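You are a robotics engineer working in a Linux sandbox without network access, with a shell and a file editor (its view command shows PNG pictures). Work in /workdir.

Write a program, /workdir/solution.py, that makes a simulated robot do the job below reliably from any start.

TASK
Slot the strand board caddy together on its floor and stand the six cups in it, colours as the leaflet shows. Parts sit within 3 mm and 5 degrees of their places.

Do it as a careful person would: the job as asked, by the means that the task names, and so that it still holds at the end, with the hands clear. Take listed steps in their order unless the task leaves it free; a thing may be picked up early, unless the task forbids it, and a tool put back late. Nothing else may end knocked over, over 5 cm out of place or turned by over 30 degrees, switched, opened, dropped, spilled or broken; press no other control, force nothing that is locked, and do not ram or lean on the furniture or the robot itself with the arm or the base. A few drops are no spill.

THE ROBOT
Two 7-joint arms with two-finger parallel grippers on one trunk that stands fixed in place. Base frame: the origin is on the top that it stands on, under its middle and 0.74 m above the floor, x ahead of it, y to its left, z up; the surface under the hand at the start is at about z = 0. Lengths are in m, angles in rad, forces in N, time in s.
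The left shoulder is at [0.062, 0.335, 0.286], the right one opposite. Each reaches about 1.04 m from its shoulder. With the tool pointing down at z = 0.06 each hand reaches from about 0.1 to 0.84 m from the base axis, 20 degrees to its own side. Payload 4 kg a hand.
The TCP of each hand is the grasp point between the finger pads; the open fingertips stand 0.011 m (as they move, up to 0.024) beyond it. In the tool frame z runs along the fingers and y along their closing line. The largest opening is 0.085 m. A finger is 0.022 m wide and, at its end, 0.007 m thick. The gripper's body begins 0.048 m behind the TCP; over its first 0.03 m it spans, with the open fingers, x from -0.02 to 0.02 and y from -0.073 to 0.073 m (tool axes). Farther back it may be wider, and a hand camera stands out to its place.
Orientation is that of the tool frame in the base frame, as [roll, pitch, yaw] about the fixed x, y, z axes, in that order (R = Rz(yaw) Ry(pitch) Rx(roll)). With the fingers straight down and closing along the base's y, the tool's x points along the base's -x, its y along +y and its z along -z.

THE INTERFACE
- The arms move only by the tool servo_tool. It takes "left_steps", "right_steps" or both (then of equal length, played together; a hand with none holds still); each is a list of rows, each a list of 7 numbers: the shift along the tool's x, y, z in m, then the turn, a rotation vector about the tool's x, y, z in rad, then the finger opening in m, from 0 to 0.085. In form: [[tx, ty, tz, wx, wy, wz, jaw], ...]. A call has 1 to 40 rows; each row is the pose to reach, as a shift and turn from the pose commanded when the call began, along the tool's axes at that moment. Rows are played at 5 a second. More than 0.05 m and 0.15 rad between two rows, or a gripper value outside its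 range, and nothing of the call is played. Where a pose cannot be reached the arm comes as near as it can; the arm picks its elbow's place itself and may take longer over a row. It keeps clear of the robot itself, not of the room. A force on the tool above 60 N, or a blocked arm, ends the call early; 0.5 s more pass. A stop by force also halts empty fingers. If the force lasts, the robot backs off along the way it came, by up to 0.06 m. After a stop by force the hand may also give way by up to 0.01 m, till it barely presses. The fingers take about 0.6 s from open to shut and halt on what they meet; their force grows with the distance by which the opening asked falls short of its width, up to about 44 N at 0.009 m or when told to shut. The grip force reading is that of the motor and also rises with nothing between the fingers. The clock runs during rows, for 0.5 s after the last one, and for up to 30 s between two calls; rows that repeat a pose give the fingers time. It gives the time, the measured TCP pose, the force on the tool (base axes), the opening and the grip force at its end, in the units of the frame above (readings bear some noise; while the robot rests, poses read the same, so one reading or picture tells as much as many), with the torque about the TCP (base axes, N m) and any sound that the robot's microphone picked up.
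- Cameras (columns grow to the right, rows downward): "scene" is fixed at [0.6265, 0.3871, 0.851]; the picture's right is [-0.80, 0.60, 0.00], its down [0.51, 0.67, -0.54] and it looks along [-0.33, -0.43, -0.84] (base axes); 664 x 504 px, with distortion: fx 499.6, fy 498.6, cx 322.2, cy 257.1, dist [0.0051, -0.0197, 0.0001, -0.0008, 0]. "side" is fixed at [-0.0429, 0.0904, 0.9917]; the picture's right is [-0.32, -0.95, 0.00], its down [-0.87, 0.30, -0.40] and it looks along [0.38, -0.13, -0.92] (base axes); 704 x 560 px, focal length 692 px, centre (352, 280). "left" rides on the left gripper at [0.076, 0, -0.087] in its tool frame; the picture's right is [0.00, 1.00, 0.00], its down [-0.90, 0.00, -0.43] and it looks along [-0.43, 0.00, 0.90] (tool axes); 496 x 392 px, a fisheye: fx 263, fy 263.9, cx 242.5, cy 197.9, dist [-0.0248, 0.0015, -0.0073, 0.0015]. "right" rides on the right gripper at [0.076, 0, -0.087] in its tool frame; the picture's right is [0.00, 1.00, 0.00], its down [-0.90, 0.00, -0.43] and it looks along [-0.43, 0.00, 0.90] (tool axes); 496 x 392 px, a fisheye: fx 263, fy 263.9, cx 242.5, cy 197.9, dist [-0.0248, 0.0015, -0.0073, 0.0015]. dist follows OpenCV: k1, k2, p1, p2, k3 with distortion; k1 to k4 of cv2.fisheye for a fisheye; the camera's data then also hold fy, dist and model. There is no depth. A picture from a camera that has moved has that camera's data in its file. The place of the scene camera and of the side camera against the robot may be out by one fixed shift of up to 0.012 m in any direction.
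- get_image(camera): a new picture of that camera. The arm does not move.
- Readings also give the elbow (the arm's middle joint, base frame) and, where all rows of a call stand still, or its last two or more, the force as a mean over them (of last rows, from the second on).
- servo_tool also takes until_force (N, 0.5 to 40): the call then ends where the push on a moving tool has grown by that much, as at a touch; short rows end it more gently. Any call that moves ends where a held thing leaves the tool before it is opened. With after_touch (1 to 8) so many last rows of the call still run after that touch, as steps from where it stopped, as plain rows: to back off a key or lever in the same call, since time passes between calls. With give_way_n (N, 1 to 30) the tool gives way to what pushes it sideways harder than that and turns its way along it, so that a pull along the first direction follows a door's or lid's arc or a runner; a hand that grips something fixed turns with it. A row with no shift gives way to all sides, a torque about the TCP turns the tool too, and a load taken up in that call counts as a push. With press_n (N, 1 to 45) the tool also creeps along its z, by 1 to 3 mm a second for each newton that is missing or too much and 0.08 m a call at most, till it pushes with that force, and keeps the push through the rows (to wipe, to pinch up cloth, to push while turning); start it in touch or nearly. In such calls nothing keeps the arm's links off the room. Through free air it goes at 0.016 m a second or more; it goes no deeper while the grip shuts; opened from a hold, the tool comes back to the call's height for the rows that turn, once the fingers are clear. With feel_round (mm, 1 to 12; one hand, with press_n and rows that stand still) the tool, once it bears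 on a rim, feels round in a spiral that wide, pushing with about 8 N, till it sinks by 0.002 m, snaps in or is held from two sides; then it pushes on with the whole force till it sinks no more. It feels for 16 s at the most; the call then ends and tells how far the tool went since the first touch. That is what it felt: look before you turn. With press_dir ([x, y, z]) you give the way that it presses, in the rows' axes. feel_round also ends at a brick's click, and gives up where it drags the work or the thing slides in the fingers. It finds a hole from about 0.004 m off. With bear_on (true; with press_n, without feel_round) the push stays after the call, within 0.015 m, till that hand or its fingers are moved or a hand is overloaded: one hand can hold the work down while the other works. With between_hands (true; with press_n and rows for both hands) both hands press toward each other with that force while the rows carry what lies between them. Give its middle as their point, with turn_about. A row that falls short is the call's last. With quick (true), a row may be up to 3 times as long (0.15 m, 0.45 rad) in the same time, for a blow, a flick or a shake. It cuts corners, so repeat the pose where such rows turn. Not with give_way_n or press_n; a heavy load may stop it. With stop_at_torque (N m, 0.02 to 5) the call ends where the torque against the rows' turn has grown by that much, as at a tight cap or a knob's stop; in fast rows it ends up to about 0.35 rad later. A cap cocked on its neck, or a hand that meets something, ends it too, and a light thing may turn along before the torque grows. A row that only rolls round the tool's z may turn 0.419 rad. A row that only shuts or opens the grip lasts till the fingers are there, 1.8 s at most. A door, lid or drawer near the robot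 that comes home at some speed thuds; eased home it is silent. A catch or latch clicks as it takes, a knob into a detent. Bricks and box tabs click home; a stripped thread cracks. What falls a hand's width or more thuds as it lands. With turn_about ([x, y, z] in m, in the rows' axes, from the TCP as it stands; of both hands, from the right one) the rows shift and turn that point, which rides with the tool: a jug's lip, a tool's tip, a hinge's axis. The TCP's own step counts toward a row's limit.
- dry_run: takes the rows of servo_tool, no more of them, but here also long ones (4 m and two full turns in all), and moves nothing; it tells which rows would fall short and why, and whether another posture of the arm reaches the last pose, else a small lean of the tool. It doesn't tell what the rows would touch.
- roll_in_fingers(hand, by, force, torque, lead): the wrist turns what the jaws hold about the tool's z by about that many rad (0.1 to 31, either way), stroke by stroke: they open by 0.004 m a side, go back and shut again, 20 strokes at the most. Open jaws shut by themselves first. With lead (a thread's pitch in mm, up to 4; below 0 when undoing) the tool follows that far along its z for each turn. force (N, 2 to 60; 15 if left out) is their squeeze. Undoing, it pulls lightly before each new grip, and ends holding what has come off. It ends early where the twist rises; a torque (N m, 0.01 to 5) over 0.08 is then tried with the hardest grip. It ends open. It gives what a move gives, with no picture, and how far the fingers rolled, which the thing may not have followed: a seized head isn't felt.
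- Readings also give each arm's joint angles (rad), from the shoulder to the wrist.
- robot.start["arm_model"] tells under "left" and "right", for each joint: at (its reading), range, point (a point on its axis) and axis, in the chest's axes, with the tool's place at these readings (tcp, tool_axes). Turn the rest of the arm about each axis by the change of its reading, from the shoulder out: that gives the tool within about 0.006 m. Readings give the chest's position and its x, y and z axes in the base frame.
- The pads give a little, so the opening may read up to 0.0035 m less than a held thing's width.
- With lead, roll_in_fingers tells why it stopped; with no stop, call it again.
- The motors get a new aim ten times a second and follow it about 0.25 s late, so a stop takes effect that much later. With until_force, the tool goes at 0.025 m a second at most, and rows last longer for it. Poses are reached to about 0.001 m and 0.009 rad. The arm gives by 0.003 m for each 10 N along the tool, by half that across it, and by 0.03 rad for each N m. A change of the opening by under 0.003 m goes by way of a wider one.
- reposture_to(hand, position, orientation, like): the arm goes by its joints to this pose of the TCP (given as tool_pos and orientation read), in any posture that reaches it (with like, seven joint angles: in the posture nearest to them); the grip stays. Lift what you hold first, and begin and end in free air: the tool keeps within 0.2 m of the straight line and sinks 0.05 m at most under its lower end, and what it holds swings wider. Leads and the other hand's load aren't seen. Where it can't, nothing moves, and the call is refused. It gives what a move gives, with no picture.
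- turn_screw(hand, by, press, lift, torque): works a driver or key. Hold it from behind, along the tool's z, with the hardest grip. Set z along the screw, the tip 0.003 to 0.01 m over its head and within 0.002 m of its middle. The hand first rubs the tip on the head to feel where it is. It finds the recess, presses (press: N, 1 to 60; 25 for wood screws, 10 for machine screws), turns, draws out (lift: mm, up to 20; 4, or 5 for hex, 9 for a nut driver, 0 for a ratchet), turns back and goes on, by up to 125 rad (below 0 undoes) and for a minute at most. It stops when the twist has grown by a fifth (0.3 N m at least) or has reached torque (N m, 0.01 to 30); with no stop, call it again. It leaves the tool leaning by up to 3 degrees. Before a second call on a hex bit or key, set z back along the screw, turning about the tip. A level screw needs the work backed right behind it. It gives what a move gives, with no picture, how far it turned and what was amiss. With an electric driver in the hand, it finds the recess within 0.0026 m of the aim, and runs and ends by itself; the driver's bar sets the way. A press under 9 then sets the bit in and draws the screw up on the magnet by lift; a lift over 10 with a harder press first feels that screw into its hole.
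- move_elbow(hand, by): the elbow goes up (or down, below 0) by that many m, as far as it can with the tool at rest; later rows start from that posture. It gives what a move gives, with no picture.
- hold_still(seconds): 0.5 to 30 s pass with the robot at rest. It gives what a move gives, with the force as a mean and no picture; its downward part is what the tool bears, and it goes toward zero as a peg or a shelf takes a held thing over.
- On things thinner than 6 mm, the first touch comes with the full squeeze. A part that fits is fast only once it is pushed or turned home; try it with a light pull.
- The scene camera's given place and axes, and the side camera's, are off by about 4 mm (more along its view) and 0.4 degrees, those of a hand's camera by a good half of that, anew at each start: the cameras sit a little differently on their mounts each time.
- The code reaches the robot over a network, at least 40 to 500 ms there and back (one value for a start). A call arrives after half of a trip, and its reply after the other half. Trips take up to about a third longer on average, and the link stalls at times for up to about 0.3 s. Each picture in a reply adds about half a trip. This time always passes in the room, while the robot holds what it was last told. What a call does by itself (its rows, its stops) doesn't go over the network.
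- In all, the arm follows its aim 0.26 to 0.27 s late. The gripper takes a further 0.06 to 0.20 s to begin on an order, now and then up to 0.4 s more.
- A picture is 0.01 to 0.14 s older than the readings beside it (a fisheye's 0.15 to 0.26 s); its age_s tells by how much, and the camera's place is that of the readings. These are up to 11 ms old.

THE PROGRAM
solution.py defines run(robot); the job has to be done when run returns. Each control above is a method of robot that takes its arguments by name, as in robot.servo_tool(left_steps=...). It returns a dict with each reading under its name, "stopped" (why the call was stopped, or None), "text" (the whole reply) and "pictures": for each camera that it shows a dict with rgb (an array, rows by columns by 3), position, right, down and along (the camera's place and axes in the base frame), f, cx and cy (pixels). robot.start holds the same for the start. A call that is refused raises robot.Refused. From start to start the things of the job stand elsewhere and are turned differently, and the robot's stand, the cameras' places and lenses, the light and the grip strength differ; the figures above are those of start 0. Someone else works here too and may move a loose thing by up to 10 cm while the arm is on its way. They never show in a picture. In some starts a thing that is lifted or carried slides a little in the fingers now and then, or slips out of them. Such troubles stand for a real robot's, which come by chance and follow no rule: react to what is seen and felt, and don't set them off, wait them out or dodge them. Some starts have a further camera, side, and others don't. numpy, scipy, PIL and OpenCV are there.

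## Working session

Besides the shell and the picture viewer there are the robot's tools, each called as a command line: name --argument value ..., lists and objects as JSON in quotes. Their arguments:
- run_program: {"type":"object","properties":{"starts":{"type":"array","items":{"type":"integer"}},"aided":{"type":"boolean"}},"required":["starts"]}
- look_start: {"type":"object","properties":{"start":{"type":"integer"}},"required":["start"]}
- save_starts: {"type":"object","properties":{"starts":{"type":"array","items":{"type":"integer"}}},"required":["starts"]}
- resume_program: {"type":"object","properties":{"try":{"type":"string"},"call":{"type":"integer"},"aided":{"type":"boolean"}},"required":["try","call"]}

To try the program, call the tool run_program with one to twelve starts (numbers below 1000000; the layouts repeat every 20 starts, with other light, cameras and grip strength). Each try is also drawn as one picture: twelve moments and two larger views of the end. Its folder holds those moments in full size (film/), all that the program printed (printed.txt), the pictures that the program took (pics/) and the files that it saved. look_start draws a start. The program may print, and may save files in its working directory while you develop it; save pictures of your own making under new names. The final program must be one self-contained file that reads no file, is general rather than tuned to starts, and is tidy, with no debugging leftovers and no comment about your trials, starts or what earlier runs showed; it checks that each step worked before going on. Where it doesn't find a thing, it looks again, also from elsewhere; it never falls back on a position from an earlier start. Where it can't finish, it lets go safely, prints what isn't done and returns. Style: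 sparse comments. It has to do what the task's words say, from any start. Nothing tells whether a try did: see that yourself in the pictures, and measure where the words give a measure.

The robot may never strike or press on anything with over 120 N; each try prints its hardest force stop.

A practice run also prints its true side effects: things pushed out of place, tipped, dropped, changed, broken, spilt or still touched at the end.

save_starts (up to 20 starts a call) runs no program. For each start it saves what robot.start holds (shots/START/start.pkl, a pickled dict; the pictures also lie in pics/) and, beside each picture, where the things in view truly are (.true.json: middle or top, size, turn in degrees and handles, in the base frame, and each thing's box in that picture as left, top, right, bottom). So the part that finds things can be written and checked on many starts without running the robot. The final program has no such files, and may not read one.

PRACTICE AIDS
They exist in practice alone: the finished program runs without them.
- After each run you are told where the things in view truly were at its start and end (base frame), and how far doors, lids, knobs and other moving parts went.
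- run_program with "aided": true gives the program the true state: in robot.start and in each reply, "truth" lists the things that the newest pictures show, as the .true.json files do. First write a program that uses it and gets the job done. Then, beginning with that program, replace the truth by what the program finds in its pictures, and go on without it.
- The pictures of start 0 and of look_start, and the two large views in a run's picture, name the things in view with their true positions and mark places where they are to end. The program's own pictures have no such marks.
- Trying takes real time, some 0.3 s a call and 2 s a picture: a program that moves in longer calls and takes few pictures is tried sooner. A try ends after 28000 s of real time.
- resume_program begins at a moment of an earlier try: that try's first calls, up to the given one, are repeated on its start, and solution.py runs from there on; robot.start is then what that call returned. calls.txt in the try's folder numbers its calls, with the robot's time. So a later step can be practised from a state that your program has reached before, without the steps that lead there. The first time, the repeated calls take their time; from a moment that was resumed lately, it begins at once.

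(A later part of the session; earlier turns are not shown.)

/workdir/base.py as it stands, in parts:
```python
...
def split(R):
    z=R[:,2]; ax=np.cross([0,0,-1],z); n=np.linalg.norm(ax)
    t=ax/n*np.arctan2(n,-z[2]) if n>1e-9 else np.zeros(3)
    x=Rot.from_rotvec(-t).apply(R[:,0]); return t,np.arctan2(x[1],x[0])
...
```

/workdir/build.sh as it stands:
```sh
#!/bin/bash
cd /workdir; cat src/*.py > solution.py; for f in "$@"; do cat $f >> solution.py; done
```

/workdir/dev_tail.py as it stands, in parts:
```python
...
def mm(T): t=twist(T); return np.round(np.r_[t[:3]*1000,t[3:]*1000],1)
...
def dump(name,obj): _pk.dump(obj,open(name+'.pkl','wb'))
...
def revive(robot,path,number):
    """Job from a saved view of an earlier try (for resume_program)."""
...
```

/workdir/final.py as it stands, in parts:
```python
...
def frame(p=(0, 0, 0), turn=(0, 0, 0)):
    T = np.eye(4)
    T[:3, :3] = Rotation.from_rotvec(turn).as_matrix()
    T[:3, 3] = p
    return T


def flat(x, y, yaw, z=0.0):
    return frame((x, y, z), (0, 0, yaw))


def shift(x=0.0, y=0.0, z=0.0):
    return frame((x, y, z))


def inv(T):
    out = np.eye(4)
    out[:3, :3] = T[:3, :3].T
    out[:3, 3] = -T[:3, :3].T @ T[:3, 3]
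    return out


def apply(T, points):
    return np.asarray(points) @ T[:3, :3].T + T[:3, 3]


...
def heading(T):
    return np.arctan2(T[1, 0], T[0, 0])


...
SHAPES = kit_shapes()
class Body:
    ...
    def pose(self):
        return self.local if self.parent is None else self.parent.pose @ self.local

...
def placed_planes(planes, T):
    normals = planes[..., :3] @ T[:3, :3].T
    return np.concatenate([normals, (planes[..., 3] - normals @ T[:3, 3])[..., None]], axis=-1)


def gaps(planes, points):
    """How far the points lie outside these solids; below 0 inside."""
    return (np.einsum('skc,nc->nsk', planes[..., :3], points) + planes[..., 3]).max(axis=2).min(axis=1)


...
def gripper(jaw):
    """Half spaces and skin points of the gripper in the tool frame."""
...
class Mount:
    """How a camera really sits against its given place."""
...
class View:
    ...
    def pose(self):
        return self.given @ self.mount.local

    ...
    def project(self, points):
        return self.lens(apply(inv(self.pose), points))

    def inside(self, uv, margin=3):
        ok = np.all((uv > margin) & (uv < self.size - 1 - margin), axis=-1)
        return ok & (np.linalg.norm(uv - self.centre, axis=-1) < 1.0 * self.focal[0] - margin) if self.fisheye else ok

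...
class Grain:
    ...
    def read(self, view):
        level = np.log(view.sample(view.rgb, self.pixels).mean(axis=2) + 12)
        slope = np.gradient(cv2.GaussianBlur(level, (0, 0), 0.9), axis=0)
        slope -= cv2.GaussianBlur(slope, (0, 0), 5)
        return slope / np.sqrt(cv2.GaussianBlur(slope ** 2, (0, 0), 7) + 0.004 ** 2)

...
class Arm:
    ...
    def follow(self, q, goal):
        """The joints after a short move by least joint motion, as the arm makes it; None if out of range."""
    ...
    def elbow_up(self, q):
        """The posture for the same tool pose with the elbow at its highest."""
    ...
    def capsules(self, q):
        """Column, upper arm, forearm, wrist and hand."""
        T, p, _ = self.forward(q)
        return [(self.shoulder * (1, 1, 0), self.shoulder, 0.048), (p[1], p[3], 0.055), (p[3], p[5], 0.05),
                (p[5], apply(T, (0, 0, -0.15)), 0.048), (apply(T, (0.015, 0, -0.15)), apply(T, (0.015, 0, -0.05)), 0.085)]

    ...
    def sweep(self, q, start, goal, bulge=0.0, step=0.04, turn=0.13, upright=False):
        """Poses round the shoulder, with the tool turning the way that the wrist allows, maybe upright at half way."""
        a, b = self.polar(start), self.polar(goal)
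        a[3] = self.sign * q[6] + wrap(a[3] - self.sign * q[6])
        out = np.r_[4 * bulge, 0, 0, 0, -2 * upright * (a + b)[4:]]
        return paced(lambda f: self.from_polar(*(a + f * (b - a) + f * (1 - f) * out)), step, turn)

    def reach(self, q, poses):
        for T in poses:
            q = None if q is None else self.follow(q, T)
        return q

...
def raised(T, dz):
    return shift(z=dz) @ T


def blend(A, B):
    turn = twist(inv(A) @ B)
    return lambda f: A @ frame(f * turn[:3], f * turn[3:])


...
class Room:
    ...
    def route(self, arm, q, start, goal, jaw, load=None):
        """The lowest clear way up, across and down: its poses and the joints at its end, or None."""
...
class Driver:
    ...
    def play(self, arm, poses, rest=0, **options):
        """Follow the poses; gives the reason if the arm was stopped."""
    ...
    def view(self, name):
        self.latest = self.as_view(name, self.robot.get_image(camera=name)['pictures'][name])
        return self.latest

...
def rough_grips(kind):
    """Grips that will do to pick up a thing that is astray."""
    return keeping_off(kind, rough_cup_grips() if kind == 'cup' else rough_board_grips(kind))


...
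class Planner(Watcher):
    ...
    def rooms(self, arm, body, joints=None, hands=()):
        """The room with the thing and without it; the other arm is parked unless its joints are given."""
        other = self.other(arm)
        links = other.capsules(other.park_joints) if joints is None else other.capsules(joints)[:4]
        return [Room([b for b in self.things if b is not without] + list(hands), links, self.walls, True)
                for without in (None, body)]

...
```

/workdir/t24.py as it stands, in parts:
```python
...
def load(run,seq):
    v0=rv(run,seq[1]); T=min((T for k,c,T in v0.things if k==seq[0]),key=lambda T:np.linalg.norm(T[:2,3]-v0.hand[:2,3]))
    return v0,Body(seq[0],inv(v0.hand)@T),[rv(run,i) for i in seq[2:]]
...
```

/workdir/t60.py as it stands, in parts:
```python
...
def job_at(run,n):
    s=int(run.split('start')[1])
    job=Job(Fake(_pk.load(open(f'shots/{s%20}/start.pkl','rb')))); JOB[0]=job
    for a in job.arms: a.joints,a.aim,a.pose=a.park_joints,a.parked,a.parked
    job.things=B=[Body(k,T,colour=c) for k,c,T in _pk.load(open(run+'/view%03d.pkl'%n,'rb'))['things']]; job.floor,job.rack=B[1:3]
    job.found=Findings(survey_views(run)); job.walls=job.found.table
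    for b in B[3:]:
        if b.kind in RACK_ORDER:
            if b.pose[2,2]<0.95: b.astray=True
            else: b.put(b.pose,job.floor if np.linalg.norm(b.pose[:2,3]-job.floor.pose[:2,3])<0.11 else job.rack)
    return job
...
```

```bash
cd /workdir && ls runs/038_start279 | grep -v "^fit\|^view" ; head -c 600 runs/038_start279/calls.txt; echo; sed -n 172,228p runs/038_start279/log.txt | cut -c1-170; sed -n 80,140p dev_tail.py
```

```text
calls.txt
film
film.png
log.txt
pics
printed.txt
solution.py
survey.pkl
1 2.2 s servo_tool
2 7.6 s servo_tool
3 9.4 s servo_tool
4 11.7 s servo_tool
5 17.1 s servo_tool
6 19.3 s servo_tool
7 23.6 s servo_tool
8 23.9 s get_image
9 28.4 s servo_tool
10 28.6 s get_image
11 33.1 s servo_tool
12 33.4 s get_image
13 37.9 s servo_tool
14 38.1 s get_image
15 38.5 s get_image
16 38.7 s get_image
17 59.3 s servo_tool
18 63.2 s servo_tool
19 69.1 s servo_tool
20 69.3 s get_image
21 74.0 s servo_tool
22 74.3 s get_image
23 78.8 s servo_tool
24 79.0 s get_image
25 83.7 s servo_tool
26 84.0 s get_image
27 88.2 s servo_tool
28 89.3 s move_elbow
29 93.2 s servo_tool
30 97.2 s ser
587 NOTE dropped yellow cup 1 1 [ 406.2 -538.4  166.5] now [ 406.2 -538.3  166.7] 
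588 NOTE recover the yellow cup slipped out of the right hand
   keep#82 fallen
   keep#83 fallen
   keep#84 fallen
   keep#85 fallen
   keep#86 fallen
   keep#87 fallen
616 look#88 red cup [1.1 0.2 0.  0.  0.  1.7] sd [0.13 0.12 0.   0.   0.   7.56] ag 0.94 137
616 look#89 yellow cup [  6.2  26.3   0.    0.    0.  440. ] sd [ 1.06  0.28  0.    0.    0.   27.31] ag 0.37 44
616 refind yellow cup [ -0.1  23.5   0.    0.    0.  461.5] 1.8957891038670984
616 look#90 blue cup [-2.4  0.8  0.   0.   0.  62.5] sd [ 0.2   0.33  0.    0.    0.   14.19] ag 1.00 128
616    guess ag 0.62 462 cover 14711 sunk -1.5 [ 536.  -566.9   25. ] [-0.72 -0.67 -0.14]
616    guess ag 0.35 257 cover 11944 sunk -18.1 [ 537.8 -572.7   17.5] [ 0.63 -0.72  0.29]
616    guess ag 0.32 243 cover 11622 sunk -8.2 [ 532.7 -566.8   31.1] [-0.63  0.67 -0.38]
616    guess ag 0.43 304 cover 13685 sunk -5.4 [ 531.9 -569.9   27.8] [0.19 0.21 0.96]
616    guess ag 0.42 307 cover 13810 sunk -8.6 [ 534.1 -569.1   27.6] [-0.13 -0.29 -0.95]
616    guess ag 0.92 722 cover 14893 sunk 0.0 [ 533.9 -568.4   26.1] [0.75 0.66 0.02]
616 NOTE found yellow cup 1.82 [ 534. -568.   26.] [0.75 0.66 0.02] spot [ 406. -538.   30.]
616 == right yellow cup [    0.     16.6    35.4  1399.4  1399.4 -1073.8] to [  511.    210.6    25.3  1217.6 -1196.1 -1196.1] w 0.0492
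659 look#93 yellow cup [ -0.3   3.   -1.7  69.6  -4.8 -48.7] sd [0.12 0.42 0.19 9.07 2.47 3.88] ag 0.82 310
666 down err [-0.3  0.3 -0.8  0.4 -2.9  3.1] aim [-0.  0.  0.] F [ 1.  -0.3  0. ] M [-0.01 -0.03 -0.02] op 63.8 
668 shut err [-0.5  0.2 -1.3  2.4 -2.9  3.1] aim [-0.  0.  0.] F [0.2 0.8 0.2] M [ 0.   -0.02  0.01] op 50.3 
672 lifted err [ 0.8 -0.2 -0.7 -4.2  3.1  1.1] aim [ 0.  0. -0.] F [0.6 0.5 0.1] M [-0.01  0.04  0.02] op 50.3 
686    cup h 2.6 [0.2 0.4 0.1]
691 == right yellow cup [   0.     8.3   63.1 1815.6 1815.6 -662.7] to [  286.3  -113.9    12.      0.      0.  -1553. ] w 0.0506
703 look#96 yellow cup [ -1.   -1.5  -0.8 -28.7   0.2   7.7] sd [0.1  0.3  0.16 6.48 2.24 2.71] ag 0.90 395
711 down err [-0.6  0.1  0.7 -3.1  0.9  1.8] aim [0. 0. 0.] F [ 1.4  0.2 -0.1] M [-0.02  0.01  0.03] op 66.6 
712 shut err [-0.3  0.6  0.7 -1.1  0.9  1.8] aim [0. 0. 0.] F [-0.4  0.9 -0. ] M [ 0.02 -0.02 -0.02] op 51.4 
716 lifted err [ 0.6 -0.6  0.7 -1.1 -1.1  1.8] aim [0. 0. 0.] F [-0.9 -0.1 -0.4] M [ 0.    0.03 -0.06] op 51.4 
721 look#97 floor [-0.2  0.6  0.   0.   0.   0.7] sd [0.05 0.06 0.   0.   0.   0.66] ag 0.95 191
728    cup h 5.2 [ 0.  -0.8 -0.1]
728 look#98 floor [ 0.4 -0.3  0.   0.   0.   1.4] sd [0.1  0.05 0.   0.   0.   0.69] ag 0.89 180
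728    centre [ 0.8 -0.8 -0.6  4.  -2.4 -1.2] [ 0.  -0.8 -0.1]
730    centre [-0.8 -0.1  0.6 -4.8  4.1  4.6] [ 0.5 -0.4 -0.2]
731    centre [ 0.3  0.5 -0.3  0.2 -2.9  0.7] [ 0.1  0.3 -0.2]
736 look#99 floor [-0.  -0.1  0.   0.   0.  -0.9] sd [0.05 0.05 0.   0.   0.   0.59] ag 0.97 194
736 look#100 floor [-0.1 -0.   0.   0.   0.   0.2] sd [0.05 0.05 0.   0.   0.   0.59] ag 0.97 194
 yellow cup [ 0.4  2.   0.2  6.7  4.3 10.3] sd [0.42 0.46 0.24 8.53 7.3  6.39] ag 0.83 73
736    seat yellow cup [ 1.8 -0.5  0.2] at [ 288.2 -114.5   43.2] off 1.8 turn 0.7 ag 0.83 like 0.99 0.68
736 == right yellow cup [  -0.     0.    67.8 2221.4 2221.4    0. ] to [  286.5  -114.     12.      0.      0.  -1551.6] w 0.0506
744 look#101 floor [ 0.1 -0.3  0.   0.   0.  -0.5] sd [0.06 0.05 0.   0.   0.   0.57] ag 0.99 170
748 look#102 floor [ 0.3 -0.1  0.   0.   0.  -0.5] sd [0.05 0.05 0.   0.   0.   0.51] ag 0.99 168
752 down err [-1.   0.8 -0.4 -2.7  2.3  3.5] aim [ 0. -0. -0.] F [ 0.5 -0.7  0.4] M [-0.01  0.03 -0.02] op 66.1 
754 shut err [-0.9  0.7 -0.7 -2.8  3.3  5.5] aim [ 0. -0. -0.] F [-0.6 -0.2 -0.4] M [-0.01  0.02  0.02] op 51.4 
757 lifted err [-1.8  0.6  0.1 -2.8  3.3  5.5] aim [-0.  0.  0.] F [-0.6  0.9  0.1] M [0.03 0.01 0.02] op 51.4 
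761 look#103 floor [-0.1  0.5  0.   0.   0.   0.6] sd [0.06 0.05 0.   0.   0.   0.55] ag 1.00 170
768    cup h -3.5 [-0.5 -0.2  0.5]
768 look#104 floor [ 0.  -0.6  0.   0.   0.  -0.9] sd [0.07 0.04 0.   0.   0.   0.49] ag 0.89 151
768    centre [ 1.6 -0.1  4.5  0.4  2.6  1.8] [-0.5 -0.2  0.5]
770    centre [-0.8  0.2 -0.   3.6 -3.3  2. ] [ 1.   0.1 -0.3]
771    centre [ 0.6  0.1  0.  -3.6  1.7 -6. ] [ 0.  -0.3  0.2]
777 look#105 floor [-0.1  0.3  0.   0.   0.   0.2] sd [0.05 0.05 0.   0.   0.   0.56] ag 1.00 170
777 look#106 floor [-0.  0.  0.  0.  0.  0.] sd [0.06 0.05 0.   0.   0.   0.56] ag 1.00 170
 yellow cup [ 0.2 -1.4  0.5  0.6 -1.3  1.4] sd [0.51 0.52 0.37 9.18 8.67 7.04] ag 0.79 65
777    seat yellow cup [-1.4 -0.1  0.5] at [ 284.8 -114.4   43.5] off 1.5 turn 0.1 ag 0.79 like 0.99 0.93
777 == right yellow cup [    0.     -0.     60.8  2221.4 -2221.4    -0. ] to [ 223.2 -115.4   12.     0.     0.  1589. ] w 0.0506
            checkpoint('t%s'%which_start(j.robot))
            for n in list(j.fixed)+[a.name for a in j.arms if a is j.active]: _LOG1('keep',j.view(n),'end')
        except Exception: print(traceback.format_exc()[-500:])
    elif what=='keep':
        v,label=a; _n[0]+=1
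        d=pack(v); d['things']=_state(); d['label']=label; dump('view%03d'%_n[0],d); cv2.imwrite('fit%03d.jpg'%_n[0],_draw(v,None),[1,88])
        print('   keep#%d'%_n[0],label)
    elif what=='joints':
        arm,q=a
        if np.abs(q-arm.joints).max()>0.15: print('   joints differ',np.round(arm.joints,2),'expected',np.round(q,2))
    elif what=='survey':
        views,f=a; dump('survey',[pack(v) for v in views]); print('survey',len(views),f.missing,f.pattern,f.table.round(2),len(f.leaflets))
    elif what=='stopped':
        arm,s,o=a
        if s and not ('until_force' in o and 'changed' in s): print('%.0f STOP'%JOB[0].reply['t'],s[:260],'op %.1f'%(arm.opening*1000),mm(arm.pose)[:3])
    elif what=='held':
        b,was,m=a; d=mm(b.local@inv(was))[[0,2,4]]
        if np.abs(d*[1,1,0.1]).max()>0.8 or m<0.4: print('   SLID',d,'match %.2f'%m)
    else: _LOG0(what,*a)
def LOG(what,*a):
    import contextlib
    with open('log.txt','a') as f, contextlib.redirect_stdout(f): _LOG1(what,*a)
def revive(robot,path,number):
    """Job from a saved view of an earlier try (for resume_program)."""
    import types
    st=_pk.load(open('/workdir/shots/%d/start.pkl'%number,'rb')); d=_pk.load(open(path,'rb'))
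    j=Job(types.SimpleNamespace(start=st)); j.robot=robot; JOB[0]=j; j.note(robot.start)
    for a in j.arms: a.aim=a.pose; a.mount.local=d['mount']; a.mount.fitted=True
    j.things=[Body(k,T,colour=c) for k,c,T in d['things']]
    j.floor,j.rack=j.things[1:3]; j.boards=j.things[3:10]
    for b in j.boards:
        near=np.linalg.norm(b.pose[:2,3]-j.floor.pose[:2,3])<0.11
        b.put(b.pose,j.floor if near else j.rack)
    return j
_run=run
def run(robot):
    import resource
    _run(robot); LOG('say','MEM',resource.getrusage(resource.RUSAGE_SELF).ru_maxrss//1024,resource.getrlimit(resource.RLIMIT_AS))
```

```bash
cd /workdir && cat > t66.py <<'EOF'
exec(open('t60.py').read())
import json,glob
for run in sorted(glob.glob('runs/03[2-8]*')):
    s=int(run.split('start')[1])%20
    fs=sorted(glob.glob(run+'/view*.pkl'))
    if not fs: continue
    th=_pk.load(open(fs[0],'rb'))['things']
    tr={}
    for f in glob.glob('shots/%d/pics/*.true.json'%s):
        for t in json.load(open(f))['things']:
            if 'leaflet' in t['name']: tr[t['name']]=t
    o=[]
    for k,c,T in th:
        if k=='leaflet':
            m=apply(T,(0,0.0965,0))[:2]
            t=min(tr.values(),key=lambda t:np.linalg.norm(np.array(t['centre'][:2])-m)) if tr else None
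            if t: o.append('%s d %s yaw %.1f'%(t['name'][:5],np.round((m-t['centre'][:2])*1000),np.degrees(heading(T))-t['yaw']))
    print(run[5:],s,o)
print(tr)
EOF
OMP_NUM_THREADS=1 python t66.py | cut -c1-400
```

```text
032_start242 2 ['caddy d [ 5. -2.] yaw 2.0', 'caddy d [  17. -750.] yaw 2.0']
032_start243 3 []
032_start244 4 ['caddy d [5. 2.] yaw 1.0', 'caddy d [ -46. -725.] yaw -13.0']
032_start245 5 ['caddy d [ 5. -2.] yaw 0.0', 'caddy d [  37. -708.] yaw -6.0']
032_start246 6 ['caddy d [ 8. -4.] yaw 0.0']
032_start247 7 ['caddy d [-1. -9.] yaw 1.0', 'caddy d [ -21. -686.] yaw -7.0']
032_start248 8 ['caddy d [ 2. -5.] yaw -1.0', 'caddy d [  27. -808.] yaw -3.0']
032_start249 9 ['caddy d [ 2. -1.] yaw -0.0', 'caddy d [  -1. -770.] yaw 2.0']
032_start250 10 ['caddy d [2. 4.] yaw 1.0', 'caddy d [ -10. -812.] yaw 1.0']
032_start251 11 ['caddy d [ 5. 10.] yaw 1.0']
032_start252 12 ['caddy d [ 2. -2.] yaw -0.0', 'caddy d [  -5. -783.] yaw 2.0']
032_start253 13 ['caddy d [ 1. -1.] yaw 0.0', 'caddy d [  -7. -757.] yaw 0.0']
033_start254 14 []
033_start255 15 ['caddy d [2. 1.] yaw -0.0']
033_start256 16 ['caddy d [ 0. -1.] yaw 0.0', 'caddy d [245. 553.] yaw -18.0']
033_start257 17 ['caddy d [-0. -1.] yaw 1.0', 'caddy d [  -1. -802.] yaw 5.0']
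033_start258 18 []
033_start259 19 ['caddy d [-1. -1.] yaw -1.0', 'caddy d [  43. -771.] yaw 5.0']
033_start260 0 []
033_start261 1 ['caddy d [5. 4.] yaw 1.0', 'caddy d [   5. -724.] yaw 1.0']
033_start262 2 ['caddy d [ 1. -2.] yaw 2.0', 'caddy d [  16. -807.] yaw 4.0']
033_start263 3 []
033_start264 4 ['caddy d [-3. -2.] yaw 1.0', 'caddy d [  -7. -711.] yaw 17.0']
033_start265 5 ['caddy d [5. 2.] yaw 0.0', 'caddy d [  37. -732.] yaw -6.0']
035_start266 6 ['caddy d [4. 0.] yaw 0.0', 'caddy d [  -5. -791.] yaw -2.0']
035_start268 8 ['caddy d [ 2. -1.] yaw -1.0', 'caddy d [  26. -817.] yaw -1.0']
035_start269 9 ['caddy d [ 2. -1.] yaw -0.0']
035_start270 10 ['caddy d [2. 4.] yaw 1.0', 'caddy d [ -18. -760.] yaw 3.0']
035_start271 11 ['caddy d [-3. -2.] yaw -1.0', 'caddy d [   9. -774.] yaw -1.0']
035_start272 12 ['caddy d [-2. -2.] yaw -0.0']
035_start273 13 ['caddy d [-3. -1.] yaw 0.0', 'caddy d [ -11. -709.] yaw 0.0']
035_start275 15 ['caddy d [ 2. -3.] yaw -0.0', 'caddy d [  -2. -693.] yaw 4.0']
038_start266 6 ['caddy d [4. 0.] yaw 0.0', 'caddy d [  -5. -791.] yaw -2.0']
038_start269 9 ['caddy d [ 2. -1.] yaw -0.0']
038_start272 12 ['caddy d [-2. -2.] yaw -0.0']
038_start276 16 ['caddy d [4. 3.] yaw 0.0']
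038_start277 17 ['caddy d [ 4. -1.] yaw 1.0', 'caddy d [  -4. -793.] yaw 1.0']
038_start278 18 []
038_start279 19 ['caddy d [3. 3.] yaw 1.0', 'caddy d [  47. -799.] yaw 5.0']
038_start292 12 ['caddy d [ 3. -3.] yaw 2.0', 'caddy d [  -6. -758.] yaw -0.0']
{'caddy leaflet': {'name': 'caddy leaflet', 'centre': [0.568, -0.115, 0.133], 'size': [0.42, 0.193, 0.265], 'yaw': -92.0, 'tilt': 0, 'foot_top_z': [0.0, 0.265], 'box': [-23, 91, 379, 315]}}
```

```bash
cd /workdir && cat > t67.py <<'EOF'
exec(open('t60.py').read())
import glob
run=sys.argv[1]; ims=[]
for n in map(int,sys.argv[2:]):
    d=_pk.load(open(run+'/view%03d.pkl'%n,'rb')); m=Mount(); m.local=d['mount']; m.tint=d['tint']
    v=View(d['pic'],m,d['hand'],d['jaw'],d['links']); im=np.uint8(v.rgb.clip(0,255))[...,::-1].copy()
    for k,c,T in d['things']:
        if k=='leaflet':
            C=SHAPES[k].corners
            for i,j in itertools.combinations(range(6),2):
                if (np.abs(C[i]-C[j])[0]<1e-6) or np.abs(C[i]-C[j])[1:].max()<1e-6:
                    P=apply(T,np.linspace(C[i],C[j],40)); uv=v.project(P)
                    for q in uv[v.inside(uv)]: cv2.circle(im,tuple(np.int32(q).tolist()),1,(0,0,255),-1)
    cv2.putText(im,'%d %s'%(n,mm(d['hand'])[:3]),(5,15),0,0.5,(0,255,255),1); ims.append(im)
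while len(ims)%3: ims.append(ims[0]*0)
cv2.imwrite('v/a.png',np.vstack([np.hstack(ims[i:i+3]) for i in range(0,len(ims),3)]))
EOF
OMP_NUM_THREADS=1 python t67.py runs/038_start279 80 91 93 94 96 97; sed -n '/^2[0-9][0-9] 6[0-9][0-9]/p;/^2[0-9][0-9] 7[01][0-9]/p' runs/038_start279/calls.txt | tr '\n' ';'
```

```text
233 600.3 s servo_tool;234 600.5 s get_image;235 605.7 s servo_tool;236 605.9 s get_image;237 608.2 s servo_tool;238 608.4 s get_image;239 613.5 s servo_tool;240 613.7 s get_image;241 616.0 s servo_tool;242 616.2 s get_image;243 649.9 s servo_tool;244 651.5 s move_elbow;245 653.7 s servo_tool;246 654.0 s get_image;247 656.5 s servo_tool;248 656.8 s get_image;249 659.1 s servo_tool;250 659.3 s get_image;251 661.6 s servo_tool;252 666.5 s servo_tool;253 668.5 s servo_tool;254 671.9 s servo_tool;255 683.2 s servo_tool;256 686.2 s servo_tool;257 688.2 s servo_tool;258 691.2 s servo_tool;259 695.6 s servo_tool;260 697.9 s servo_tool;261 698.1 s get_image;262 700.6 s servo_tool;263 700.8 s get_image;264 703.2 s servo_tool;265 703.4 s get_image;266 705.6 s servo_tool;267 710.6 s servo_tool;268 712.5 s servo_tool;269 715.9 s servo_tool;
```

View /workdir/v/a.png

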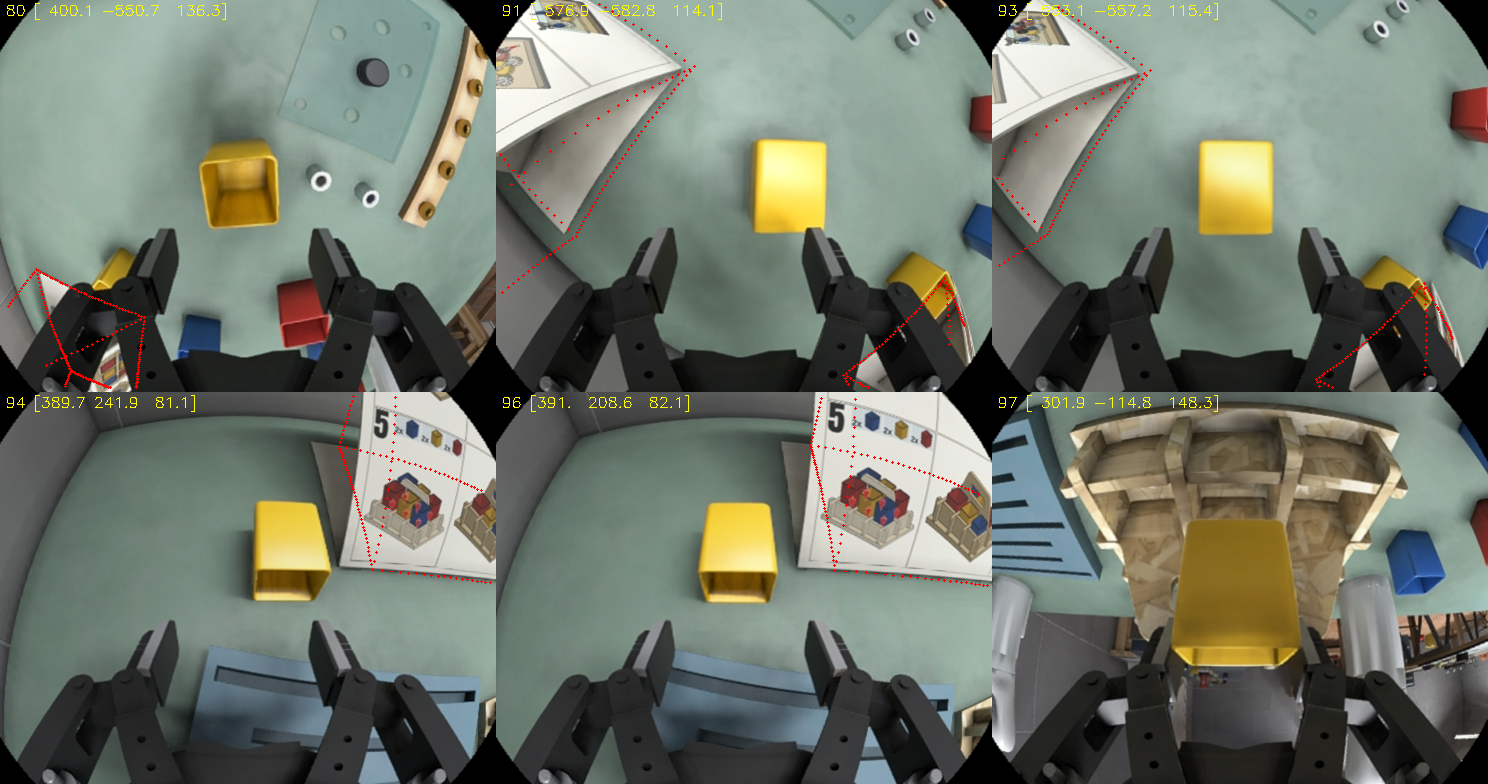

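```bash
cd /workdir && sed -n 1,40p fake.py && cat > t68.py <<'EOF'
exec(open('t60.py').read())
run='runs/038_start279'
job=job_at(run,93)
cup=[b for b in job.things if b.kind=='cup' and b.pose[2,2]<0.5][0]; cup.astray=True
arm=job.arms[1]; job.active=arm
g=min(rough_grips('cup'),key=lambda g:np.abs(mm(g.pose)-[0,16.6,35.4,1399.4,1399.4,-1073.8]).max())
T=frame((0.511,0.2106,0.0253),(1.2176,-1.1961,-1.1961))
pick=cup.pose@g.pose; goal=raised(T,0.03)@g.pose
q=arm.elbow_up(arm.reach(arm.ready_joints,arm.sweep(arm.ready_joints,arm.ready,raised(pick,0.075))))
room=job.rooms(arm,cup)[1]; room.spare=False
load=apply(inv(g.pose),cup.shape.skin)
way,end=room.route(arm,q,raised(pick,0.075),goal,0.05,load)
L=[b for b in job.things if b.kind=='leaflet'][0]; pl=placed_planes(L.shape.planes,L.pose)
print(mm(L.pose))
for T in way:
    q=arm.follow(q,T); P=apply(T,gripper(0.05)[1]); d=gaps(pl,P)
    caps=[gaps(pl,np.linspace(a,b,30)).min()-r for a,b,r in arm.capsules(q)[1:4]]
    print(mm(T)[:3],'z',T[:3,2].round(2),'x',T[:3,0].round(2),'hand %.0f'%(1000*d.min()),np.round(1000*gripper(0.05)[1][d.argmin()]),'load %.0f'%(1000*gaps(pl,apply(T,load)).min()),np.round(1000*np.array(caps)))
EOF
OMP_NUM_THREADS=1 python t68.py | cut -c1-200
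```

```text
# kinematic stand-in: checks the planning on all layouts
import sys,time,glob,os,types
exec(''.join(open(f).read() for f in sorted(glob.glob(os.environ.get('SRC','/workdir/src')+'/*.py')))+open('dev_tail.py').read())
def LOG(what,*a):
    if what=='say' and a[0].startswith('NOTE'): print(' [',*a,']',end='')
    if what=='say' and a[0]=='==': g=JOB[0].lastmove.grip; print(' %s%s%s%s(%.0f)'%(a[1][0].upper(),a[2].split()[0][:2],'p' if g.width<0.003 else '',('/%.1f'%np.arccos(-g.pose[2,2])).replace('/0.0',''),time.time()-T0[0]),end='',flush=True); T0[0]=time.time()
T0=[0]
class Fake:
    class Refused(Exception): pass
    def __init__(s,start):
        s.start=start; s.state=dict(start); s.arms={n:Arm(n,start) for n in('left','right')}; s.rows=0
    def servo_tool(s,until_force=None,press_n=None,press_dir=None,**k):
        (key,rows),=k.items(); a=s.arms[key[:-6]]; base=a.aim; assert len(rows)<=40
        last=np.eye(4); s.rows+=len(rows)+3
        for r in rows:
            D=frame(r[:3],r[3:6]); d=apart(last,D); assert d[0]<0.05 and d[1]<0.15,d; last=D
            a.aim=base@D; q=a.follow(a.joints,a.aim)
            if q is None: print('     unreachable',mm(a.aim)[:3])
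            else: a.joints=q
        return s.report(a,rows[-1][6] or JOB[0].lastmove.grip.width)
    def move_elbow(s,hand,by):
        a=s.arms[hand]; a.joints=a.elbow_up(a.joints); print('^',end=''); return s.report(a,s.state[hand+'_opening'])
    def reposture_to(s,hand,position,orientation,like):
        a=s.arms[hand]; a.joints=np.array(like); a.aim=a.ready; return s.report(a,s.state[hand+'_opening'])
    def report(s,a,jaw):
        n=a.name; s.state.update({n+'_tool_pos':a.aim[:3,3],n+'_orientation':Rotation.from_matrix(a.aim[:3,:3]).as_euler('xyz'),n+'_joint angles':a.joints,n+'_opening':jaw,'stopped':None})
        return dict(s.state)
_p=Job.carry_out
def carry_out(s,moves):
    s.lastmove=moves[0]; return _p(s,moves)
Job.carry_out=carry_out
Job.measure=lambda *a:None
Job.locate=lambda *a:True
Job.latest=None
Job.glance=lambda *a,**k:None
Job.mark_held=lambda *a,**k:None
Job.look=lambda *a,**k:True
Job.view=lambda *a:None
class Fit:
    def __init__(s,*a,**k): pass
[  474.    -86.      0.     -0.     -0.  -1605.8]
[ 536.9 -566.6  127.8] z [-0.23 -0.2  -0.95] x [-0.72 -0.63  0.3 ] hand 185 [ -38.   38. -145.] load 231 [379. 141. 156.]
[ 538.1 -555.   138.3] z [-0.22 -0.21 -0.95] x [-0.69 -0.66  0.3 ] hand 173 [ -38.   38. -145.] load 220 [388. 130. 142.]
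[ 540.4 -532.1  153.7] z [-0.2  -0.23 -0.95] x [-0.63 -0.72  0.3 ] hand 148 [ -38.   38. -145.] load 197 [403. 111. 114.]
[ 543.2 -504.   168.7] z [-0.17 -0.24 -0.95] x [-0.55 -0.78  0.3 ] hand 116 [ -58.   24. -118.] load 169 [419. 115.  94.]
[ 546.  -476.2  183.6] z [-0.14 -0.26 -0.95] x [-0.46 -0.83  0.3 ] hand 86 [ -58.   24. -118.] load 142 [434. 129.  79.]
[ 548.7 -448.5  198.6] z [-0.12 -0.27 -0.96] x [-0.37 -0.88  0.29] hand 70 [ -58.  -12. -118.] load 115 [441. 144.  70.]
[ 551.5 -420.7  213.6] z [-0.08 -0.28 -0.96] x [-0.28 -0.91  0.29] hand 53 [-58. -24. -77.] load 89 [441. 159.  81.]
[ 554.3 -392.8  228.6] z [-0.05 -0.29 -0.96] x [-0.18 -0.94  0.29] hand 60 [-20. -53. -83.] load 65 [441. 174.  92.]
[ 556.9 -364.4  238.9] z [-0.02 -0.29 -0.96] x [-0.08 -0.95  0.29] hand 38 [-20. -58. -40.] load 40 [440. 187. 101.]
[ 559.4 -335.8  249.2] z [ 0.01 -0.29 -0.96] x [ 0.02 -0.96  0.29] hand 31 [-11. -38.  13.] load 26 [440. 200. 109.]
[ 561.6 -306.8  254.9] z [ 0.04 -0.28 -0.96] x [ 0.12 -0.95  0.29] hand 34 [-11. -38.  13.] load 28 [440. 209. 115.]
[ 563.3 -277.9  265.3] z [ 0.07 -0.28 -0.96] x [ 0.22 -0.93  0.28] hand 40 [ 11. -38.  13.] load 30 [440. 222. 124.]
[ 564.6 -248.7  270.1] z [ 0.09 -0.27 -0.96] x [ 0.31 -0.91  0.28] hand 42 [ 11. -38.  13.] load 31 [440. 231. 130.]
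[ 565.3 -219.8  273.9] z [ 0.12 -0.25 -0.96] x [ 0.4  -0.87  0.28] hand 45 [ 11. -38.  13.] load 31 [440. 240. 136.]
[ 565.3 -190.7  272.1] z [ 0.14 -0.24 -0.96] x [ 0.48 -0.83  0.28] hand 45 [ 11. -32.  20.] load 30 [439. 245. 138.]
[ 564.6 -161.6  270.4] z [ 0.16 -0.23 -0.96] x [ 0.55 -0.79  0.28] hand 46 [ 11. -32.  20.] load 29 [439. 251. 141.]
[ 563.2 -132.7  268.8] z [ 0.18 -0.21 -0.96] x [ 0.62 -0.74  0.28] hand 47 [ 11. -32.  20.] load 29 [439. 256. 144.]
[ 560.8 -103.2  267.1] z [ 0.19 -0.19 -0.96] x [ 0.68 -0.68  0.27] hand 50 [ 11. -32.  20.] load 30 [439. 262. 148.]
[557.8 -74.8 265.6] z [ 0.21 -0.18 -0.96] x [ 0.73 -0.63  0.27] hand 53 [ 11. -32.  20.] load 32 [439. 268. 152.]
[553.8 -45.7 258.4] z [ 0.22 -0.16 -0.96] x [ 0.78 -0.56  0.27] hand 54 [ 11. -32.  20.] load 31 [439. 270. 153.]
[548.9 -17.1 250.3] z [ 0.23 -0.14 -0.96] x [ 0.82 -0.5   0.27] hand 55 [ 11. -32.  20.] load 31 [438. 273. 154.]
[543.2  11.2 242.2] z [ 0.24 -0.12 -0.96] x [ 0.86 -0.44  0.27] hand 57 [ 11. -32.  20.] load 32 [438. 276. 156.]
[536.5  40.1 234.1] z [ 0.25 -0.1  -0.96] x [ 0.89 -0.37  0.27] hand 60 [ 11. -32.  20.] load 34 [436. 279. 158.]
[529.1  67.7 221.4] z [ 0.25 -0.09 -0.96] x [ 0.91 -0.31  0.27] hand 61 [ 11. -32.  20.] load 34 [428. 279. 158.]
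[520.7  95.6 206.8] z [ 0.26 -0.07 -0.96] x [ 0.93 -0.25  0.26] hand 61 [ 11. -32.  20.] load 34 [420. 279. 158.]
[511.2 123.8 192.1] z [ 0.26 -0.05 -0.96] x [ 0.95 -0.18  0.26] hand 63 [ 11. -32.  20.] load 35 [411. 280. 158.]
[501.2 150.5 177.6] z [ 0.26 -0.03 -0.97] x [ 0.96 -0.12  0.26] hand 64 [ 11. -32.  20.] load 37 [404. 280. 158.]
[490.2 177.4 159.3] z [ 0.26 -0.02 -0.97] x [ 0.96 -0.06  0.26] hand 66 [11. 25. 20.] load 37 [396. 279. 157.]
[480.6 199.1 141.3] z [ 0.26 -0.   -0.97] x [ 0.97 -0.01  0.26] hand 63 [11. 32. 20.] load 52 [388. 277. 155.]
[475.6 210.  129.5] z [ 0.26  0.   -0.97] x [0.97 0.02 0.26] hand 60 [11. 32. 20.] load 61 [384. 274. 152.]
[475.6 210.  119.9] z [ 0.26  0.   -0.97] x [0.97 0.02 0.26] hand 55 [11. 32. 20.] load 61 [381. 268. 146.]
[475.6 210.  100.7] z [ 0.26  0.   -0.97] x [0.97 0.02 0.26] hand 48 [11. 38. 13.] load 60 [374. 257. 135.]
[475.6 210.   81.5] z [ 0.26  0.   -0.97] x [0.97 0.02 0.26] hand 47 [-4. 38. 13.] load 59 [367. 246. 124.]
[475.6 210.   71.9] z [ 0.26  0.   -0.97] x [0.97 0.02 0.26] hand 47 [-11.  38.  13.] load 59 [363. 240. 118.]
```

```bash
cd /workdir && cat >> t68.py <<'EOF'
_pk.dump(way,open('ck/way279.pkl','wb'))
EOF
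OMP_NUM_THREADS=1 python t68.py >/dev/null; cat > x10.py <<'EOF'

def run(robot):
    j=revive(robot,'/workdir/runs/038_start279/view093.pkl',19); arm=j.arms[1]; arm.jaw=0.0
    way=_pk.load(open('/workdir/ck/way279.pkl','rb'))
    print('at',mm(arm.pose),arm.opening,arm.joints.round(2),'first',mm(way[0]))
    v=j.view('right'); cv2.imwrite('a.png',np.uint8(v.rgb)[...,::-1])
    UP=0.0
    print(j.play(arm,[raised(T,UP*min(1,i/4)) for i,T in enumerate(way)],rest=3)); print(mm(arm.pose),arm.joints.round(2),j.reply['t'],j.reply['text'][-300:])
    v=j.view('right'); cv2.imwrite('b.png',np.uint8(v.rgb)[...,::-1])
EOF
./build.sh dev_tail.py x10.py
```

```text
(no output)
```

resume_program --try "038_start279" --call 254

```text
start 279: the program ran to its end; ended at 675 s after 3 calls; force stops 0; side effects: none; picture: runs/039_start279/film.png
truly, at the start (base frame, m): caddy floor middle [0.255, -0.114, 0.006], turned -90.0 degrees; caddy side middle [0.157, 0.185, 0.034], turned -100.0 degrees; caddy side middle [0.263, 0.166, 0.034], turned -100.0 degrees; cross board middle [0.192, 0.179, 0.028], turned -100.0 degrees; cross board middle [0.228, 0.173, 0.028], turned -100.0 degrees; cross board middle [0.299, 0.16, 0.028], turned -100.0 degrees; cross board middle [0.334, 0.154, 0.028], turned -100.0 degrees; handle board middle [0.37, 0.148, 0.066], turned -100.0 degrees; red parts cup middle [0.288, -0.417, 0.031], turned 29.0 degrees; red parts cup middle [0.063, -0.195, 0.031], turned 17.0 degrees; yellow parts cup middle [0.495, -0.389, 0.031], turned 61.0 degrees; yellow parts cup middle [0.401, -0.55, 0.031], turned -67.0 degrees; blue parts cup middle [0.385, -0.314, 0.031], turned -86.0 degrees; blue parts cup middle [0.197, -0.33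, 0.031], turned 5.0 degrees; caddy leaflet middle [0.567, -0.092, 0.133], turned -93.0 degrees; spacer sleeve middle [0.335, -0.565, 0.011], turned -90.0 degrees
truly, at the end (base frame, m): caddy floor middle [0.255, -0.116, 0.006], turned -90.0 degrees; caddy side middle [0.192, -0.117, 0.029], turned -90.0 degrees; caddy side middle [0.318, -0.116, 0.029], turned -90.0 degrees; cross board middle [0.255, -0.085, 0.034], turned -180.0 degrees; cross board middle [0.229, 0.172, 0.028], turned -100.0 degrees; cross board middle [0.299, 0.16, 0.028], turned -100.0 degrees; cross board middle [0.335, 0.154, 0.028], turned -100.0 degrees; handle board middle [0.096, 0.195, 0.017], turned -99.0 degrees; red parts cup middle [0.288, -0.417, 0.031], turned 29.0 degrees; red parts cup middle [0.063, -0.195, 0.031], turned 17.0 degrees; yellow parts cup middle [0.495, -0.389, 0.031], turned 61.0 degrees; yellow parts cup middle [0.405, -0.481, 0.031], turned -92.0 degrees; blue parts cup middle [0.385, -0.314, 0.031], turned -86.0 degrees; blue parts cup middle [0.197, -0.33, 0.031], turned 5.0 degrees; slotted board holder middle [0.264, 0.166, 0.011], turned -100.0 degrees; caddy leaflet middle [0.567, -0.092, 0.133], turned -93.0 degrees
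at [  541.   -565.5   125.5  1005.4 -2669.6   151.9] 0.0002 [-0.18  0.81  0.25  1.29  0.09  1.2  -2.1 ] first [  536.9  -566.6   127.8  1004.9 -2666.4   156.2]
None
[ 471.8  212.    69.9 3111.3   31.5  413.2] [ 0.88  1.03 -0.33  1.03  0.6   1.04 -1.31] 674.5 2
right_grasp_force: 20.2
right_joint angles: [0.883, 1.033, -0.33, 1.03, 0.599, 1.042, -1.311]
right_elbow: [0.2912, -0.0576, 0.504]
right joints allow a turn about the tool's z of: [2.443, -4.538]
chest position: [0.0, 0.0002, 0.2858]
chest axes: [[1.0, 0.0, 0.0], [0.0, 1.0, 0.0], [0.0, 0.0, 1.0]]
```

```bash
cd /workdir && grep -n "NOTE\|TROUBLE\|==\|STOP\|differ\|cup h" runs/038_start292/log.txt | cut -c1-170 | sed -n 20,52p; grep -n "look#\(7[0-9]\|8[0-9]\|9[0-9]\|10[0-9]\) " runs/038_start292/log.txt | cut -c1-40 | tr '\n' ';'
```

```text
200:631 == left yellow cup [ -24.5   11.2   66.6 1816.  1790.5 -623.3] to [ 390.   390.     0.     0.     0.  3116.9] w 0.0028
205:685    cup h 0.1 [0.3 0.  0.6]
207:690 == left yellow cup [  -0.    -0.    60.8    0.  3141.6    0. ] to [ 193.7 -119.8   12.     0.     0.  1546.1] w 0.0506
214:723    cup h 4.0 [-0.3  0.4  0.5]
223:732 == left yellow cup [   3.5   24.7   66.9 3087.5   -6.  -309.8] to [  194.4  -182.7    12.     -0.     -0.  -1591.5] w 0.0028
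230:763    cup h 8.1 [0.1 0.1 0.2]
238:769 == left blue cup [  -24.7     3.5    66.9  2129.1 -2137.4   255.4] to [ 132.3 -118.6   12.     0.     0.   -20.8] w 0.0028
245:797    cup h 4.3 [ 0.   0.  -0.2]
253:804 == left red cup [   24.7    -0.     65.2 -2201.9 -2201.9    42.7] to [  131.5  -181.     12.     -0.     -0.  -1592.7] w 0.0028
262:841    cup h 5.0 [-0.8 -1.  -0.7]
270:848 == right red cup [   24.7    -0.     65.2 -2201.9 -2201.9    42.7] to [ 258.2 -121.1   12.     0.     0.   -22.5] w 0.0028
278:891    cup h 3.4 [-0.6  0.8  0.3]
286:898 == right blue cup [    7.6   -24.6    67.6 -3025.5   -13.4   692.5] to [ 257.1 -184.8   12.     0.     0.   -23.7] w 0.0028
292:926 NOTE dropped blue cup 1 1 [ 259.2 -364.6  177.1] now [ 259.6 -365.2  176.2] 
293:928 NOTE recover the blue cup slipped out of the right hand
306:954 NOTE found blue cup 1.96 [ 125. -387.   25.] [-0.65 -0.76  0.02] spot [ 259. -365.   30.]
307:954 == right blue cup [   24.5    11.2    66.6  1816.  -1790.5   623.3] to [ 450.   180.     0.     0.     0.  1547.1] w 0.0028
312:1001    cup h 3.0 [-1.3  0.3  0.6]
314:1006 == right blue cup [  -24.7     0.     65.2 -2201.9  2201.9   -42.7] to [ 257.1 -184.8   12.     0.     0.  3117.9] w 0.0028
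322:1035    cup h 4.9 [-0.2 -0.3  0.4]
134:463 look#70 floor [-0.   0.1  0.   0;136:471 look#71 floor [ 0.5 -0.   0.   0;137:471 look#72 floor [-0.2 -0.1  0.   0;141:477 look#73 rack [-0.4 -0.2  0.   0.;142:480 look#74 rack [-0.2 -0.3  0.   0.;145:485 look#75 handle board [ 0.  -0.2 ;147:493 look#76 floor [-0.2 -0.3  0.   0;150:506 look#77 floor [-1.9  0.2  0.   0;152:514 look#78 floor [-0.1 -0.2  0.   0;153:514 look#79 floor [ 0.   0.   0.   0;156:530 look#80 floor [ 0.6  0.   0.   0;157:530 look#83 floor [0.2 0.1 0.  0.  0;173:554 look#84 yellow cup [  -3.4   -3.;174:556 look#85 yellow cup [-0.8 -0.4  0;186:600 look#92 floor [-2.  -0.1  0.   0;187:600 look#93 red cup [-1.2 -1.3  0.  ;188:600 look#94 red cup [ 0.6  1.4  0.  ;189:600 look#95 blue cup [-1.3 -1.   0. ;190:600 look#96 blue cup [ -1.3  -4.5   ;199:631 look#98 yellow cup [ 0.4  2.6  1;201:660 look#100 yellow cup [ -1.4  -3.4;206:690 look#101 yellow cup [-0.3 -0.3  ;208:699 look#102 yellow cup [  0.5   0.2;209:701 look#103 yellow cup [-0.1 -0.2  ;213:716 look#104 floor [ 1.8 -0.   0.   ;215:723 look#105 floor [0.  0.1 0.  0.  ;219:732 look#106 floor [ 0.3 -0.   0.   ;220:732 look#107 floor [ 0.  0.  0.  0. ;224:740 look#108 yellow cup [ 0.2 -0.3  ;225:743 look#109 yellow cup [-0.2 -0.1  ;
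```

```bash
cd /workdir && cat > x10.py <<'EOF'

def run(robot):
    j=revive(robot,'/workdir/runs/038_start279/view093.pkl',19); arm=j.arms[1]; arm.jaw=0.0
    way=_pk.load(open('/workdir/ck/way279.pkl','rb'))
    L=flat(0.567,-0.092,np.radians(-93))@shift(0,-0.0965,0); pl=placed_planes(SHAPES['leaflet'].planes,L)
    UP=-0.030
    way=[raised(T,UP*min(1,i/4)) for i,T in enumerate(way)]
    print('planned',[int(1000*gaps(pl,apply(T,gripper(0.0)[1])).min()) for T in way])
    print(j.play(arm,way,rest=3)); print(mm(arm.pose),arm.joints.round(2),j.reply['t'])
EOF
./build.sh dev_tail.py x10.py
```

```text
(no output)
```

resume_program --try "038_start279" --call 254

```text
start 279: the program ran to its end; ended at 674 s after 1 calls; force stops 0; side effects: none; picture: runs/040_start279/film.png
truly, at the start (base frame, m): caddy floor middle [0.255, -0.114, 0.006], turned -90.0 degrees; caddy side middle [0.157, 0.185, 0.034], turned -100.0 degrees; caddy side middle [0.263, 0.166, 0.034], turned -100.0 degrees; cross board middle [0.192, 0.179, 0.028], turned -100.0 degrees; cross board middle [0.228, 0.173, 0.028], turned -100.0 degrees; cross board middle [0.299, 0.16, 0.028], turned -100.0 degrees; cross board middle [0.334, 0.154, 0.028], turned -100.0 degrees; handle board middle [0.37, 0.148, 0.066], turned -100.0 degrees; red parts cup middle [0.288, -0.417, 0.031], turned 29.0 degrees; red parts cup middle [0.063, -0.195, 0.031], turned 17.0 degrees; yellow parts cup middle [0.495, -0.389, 0.031], turned 61.0 degrees; yellow parts cup middle [0.401, -0.55, 0.031], turned -67.0 degrees; blue parts cup middle [0.385, -0.314, 0.031], turned -86.0 degrees; blue parts cup middle [0.197, -0.33, 0.031], turned 5.0 degrees; caddy leaflet middle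 [0.567, -0.092, 0.133], turned -93.0 degrees; spacer sleeve middle [0.335, -0.565, 0.011], turned -90.0 degrees
truly, at the end (base frame, m): caddy floor middle [0.255, -0.116, 0.006], turned -90.0 degrees; caddy side middle [0.192, -0.117, 0.029], turned -90.0 degrees; caddy side middle [0.318, -0.116, 0.029], turned -90.0 degrees; cross board middle [0.255, -0.085, 0.034], turned -180.0 degrees; cross board middle [0.229, 0.172, 0.028], turned -100.0 degrees; cross board middle [0.299, 0.16, 0.028], turned -100.0 degrees; cross board middle [0.335, 0.154, 0.028], turned -100.0 degrees; handle board middle [0.096, 0.195, 0.017], turned -99.0 degrees; red parts cup middle [0.288, -0.417, 0.031], turned 29.0 degrees; red parts cup middle [0.063, -0.195, 0.031], turned 17.0 degrees; yellow parts cup middle [0.495, -0.389, 0.031], turned 61.0 degrees; yellow parts cup middle [0.405, -0.481, 0.031], turned -92.0 degrees; blue parts cup middle [0.385, -0.314, 0.031], turned -86.0 degrees; blue parts cup middle [0.197, -0.33, 0.031], turned 5.0 degrees; slotted board holder middle [0.264, 0.166, 0.011], turned -100.0 degrees; caddy leaflet middle [0.566, -0.082, 0.133], turned -93.0 degrees
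planned [182, 169, 144, 113, 82, 61, 41, 42, 26, 27, 28, 33, 35, 38, 37, 37, 38, 39, 42, 42, 42, 43, 45, 45, 44, 45, 45, 47, 62, 67, 62, 56, 49, 47]
None
[ 472.   211.    39.5 3112.8   38.   413.4] [ 0.88  1.07 -0.32  1.05  0.61  0.99 -1.33] 674.2
```

```bash
cd /workdir && cat > x10.py <<'EOF'

def run(robot):
    j=revive(robot,'/workdir/runs/038_start279/view093.pkl',19); arm=j.arms[1]; arm.jaw=0.0
    way=_pk.load(open('/workdir/ck/way279.pkl','rb'))
    L=flat(0.567,-0.092,np.radians(-93))@shift(0,-0.0965,0); pl=placed_planes(SHAPES['leaflet'].planes,L)
    UP=-0.030
    way=[raised(T,UP*min(1,i/4)) for i,T in enumerate(way)]
    print(j.play(arm,way[:5],rest=3))
    for i in range(5,16):
        s=j.play(arm,[blend(way[i-1],way[i])(f) for f in (.25,.5,.75,1)],rest=2)
        print(i,mm(arm.pose)[:3],np.round(1000*(arm.pose-way[i])[:3,3],1),arm.force,int(1000*gaps(pl,apply(arm.pose,gripper(0.0)[1])).min()),s)
EOF
./build.sh dev_tail.py x10.py
```

```text
(no output)
```

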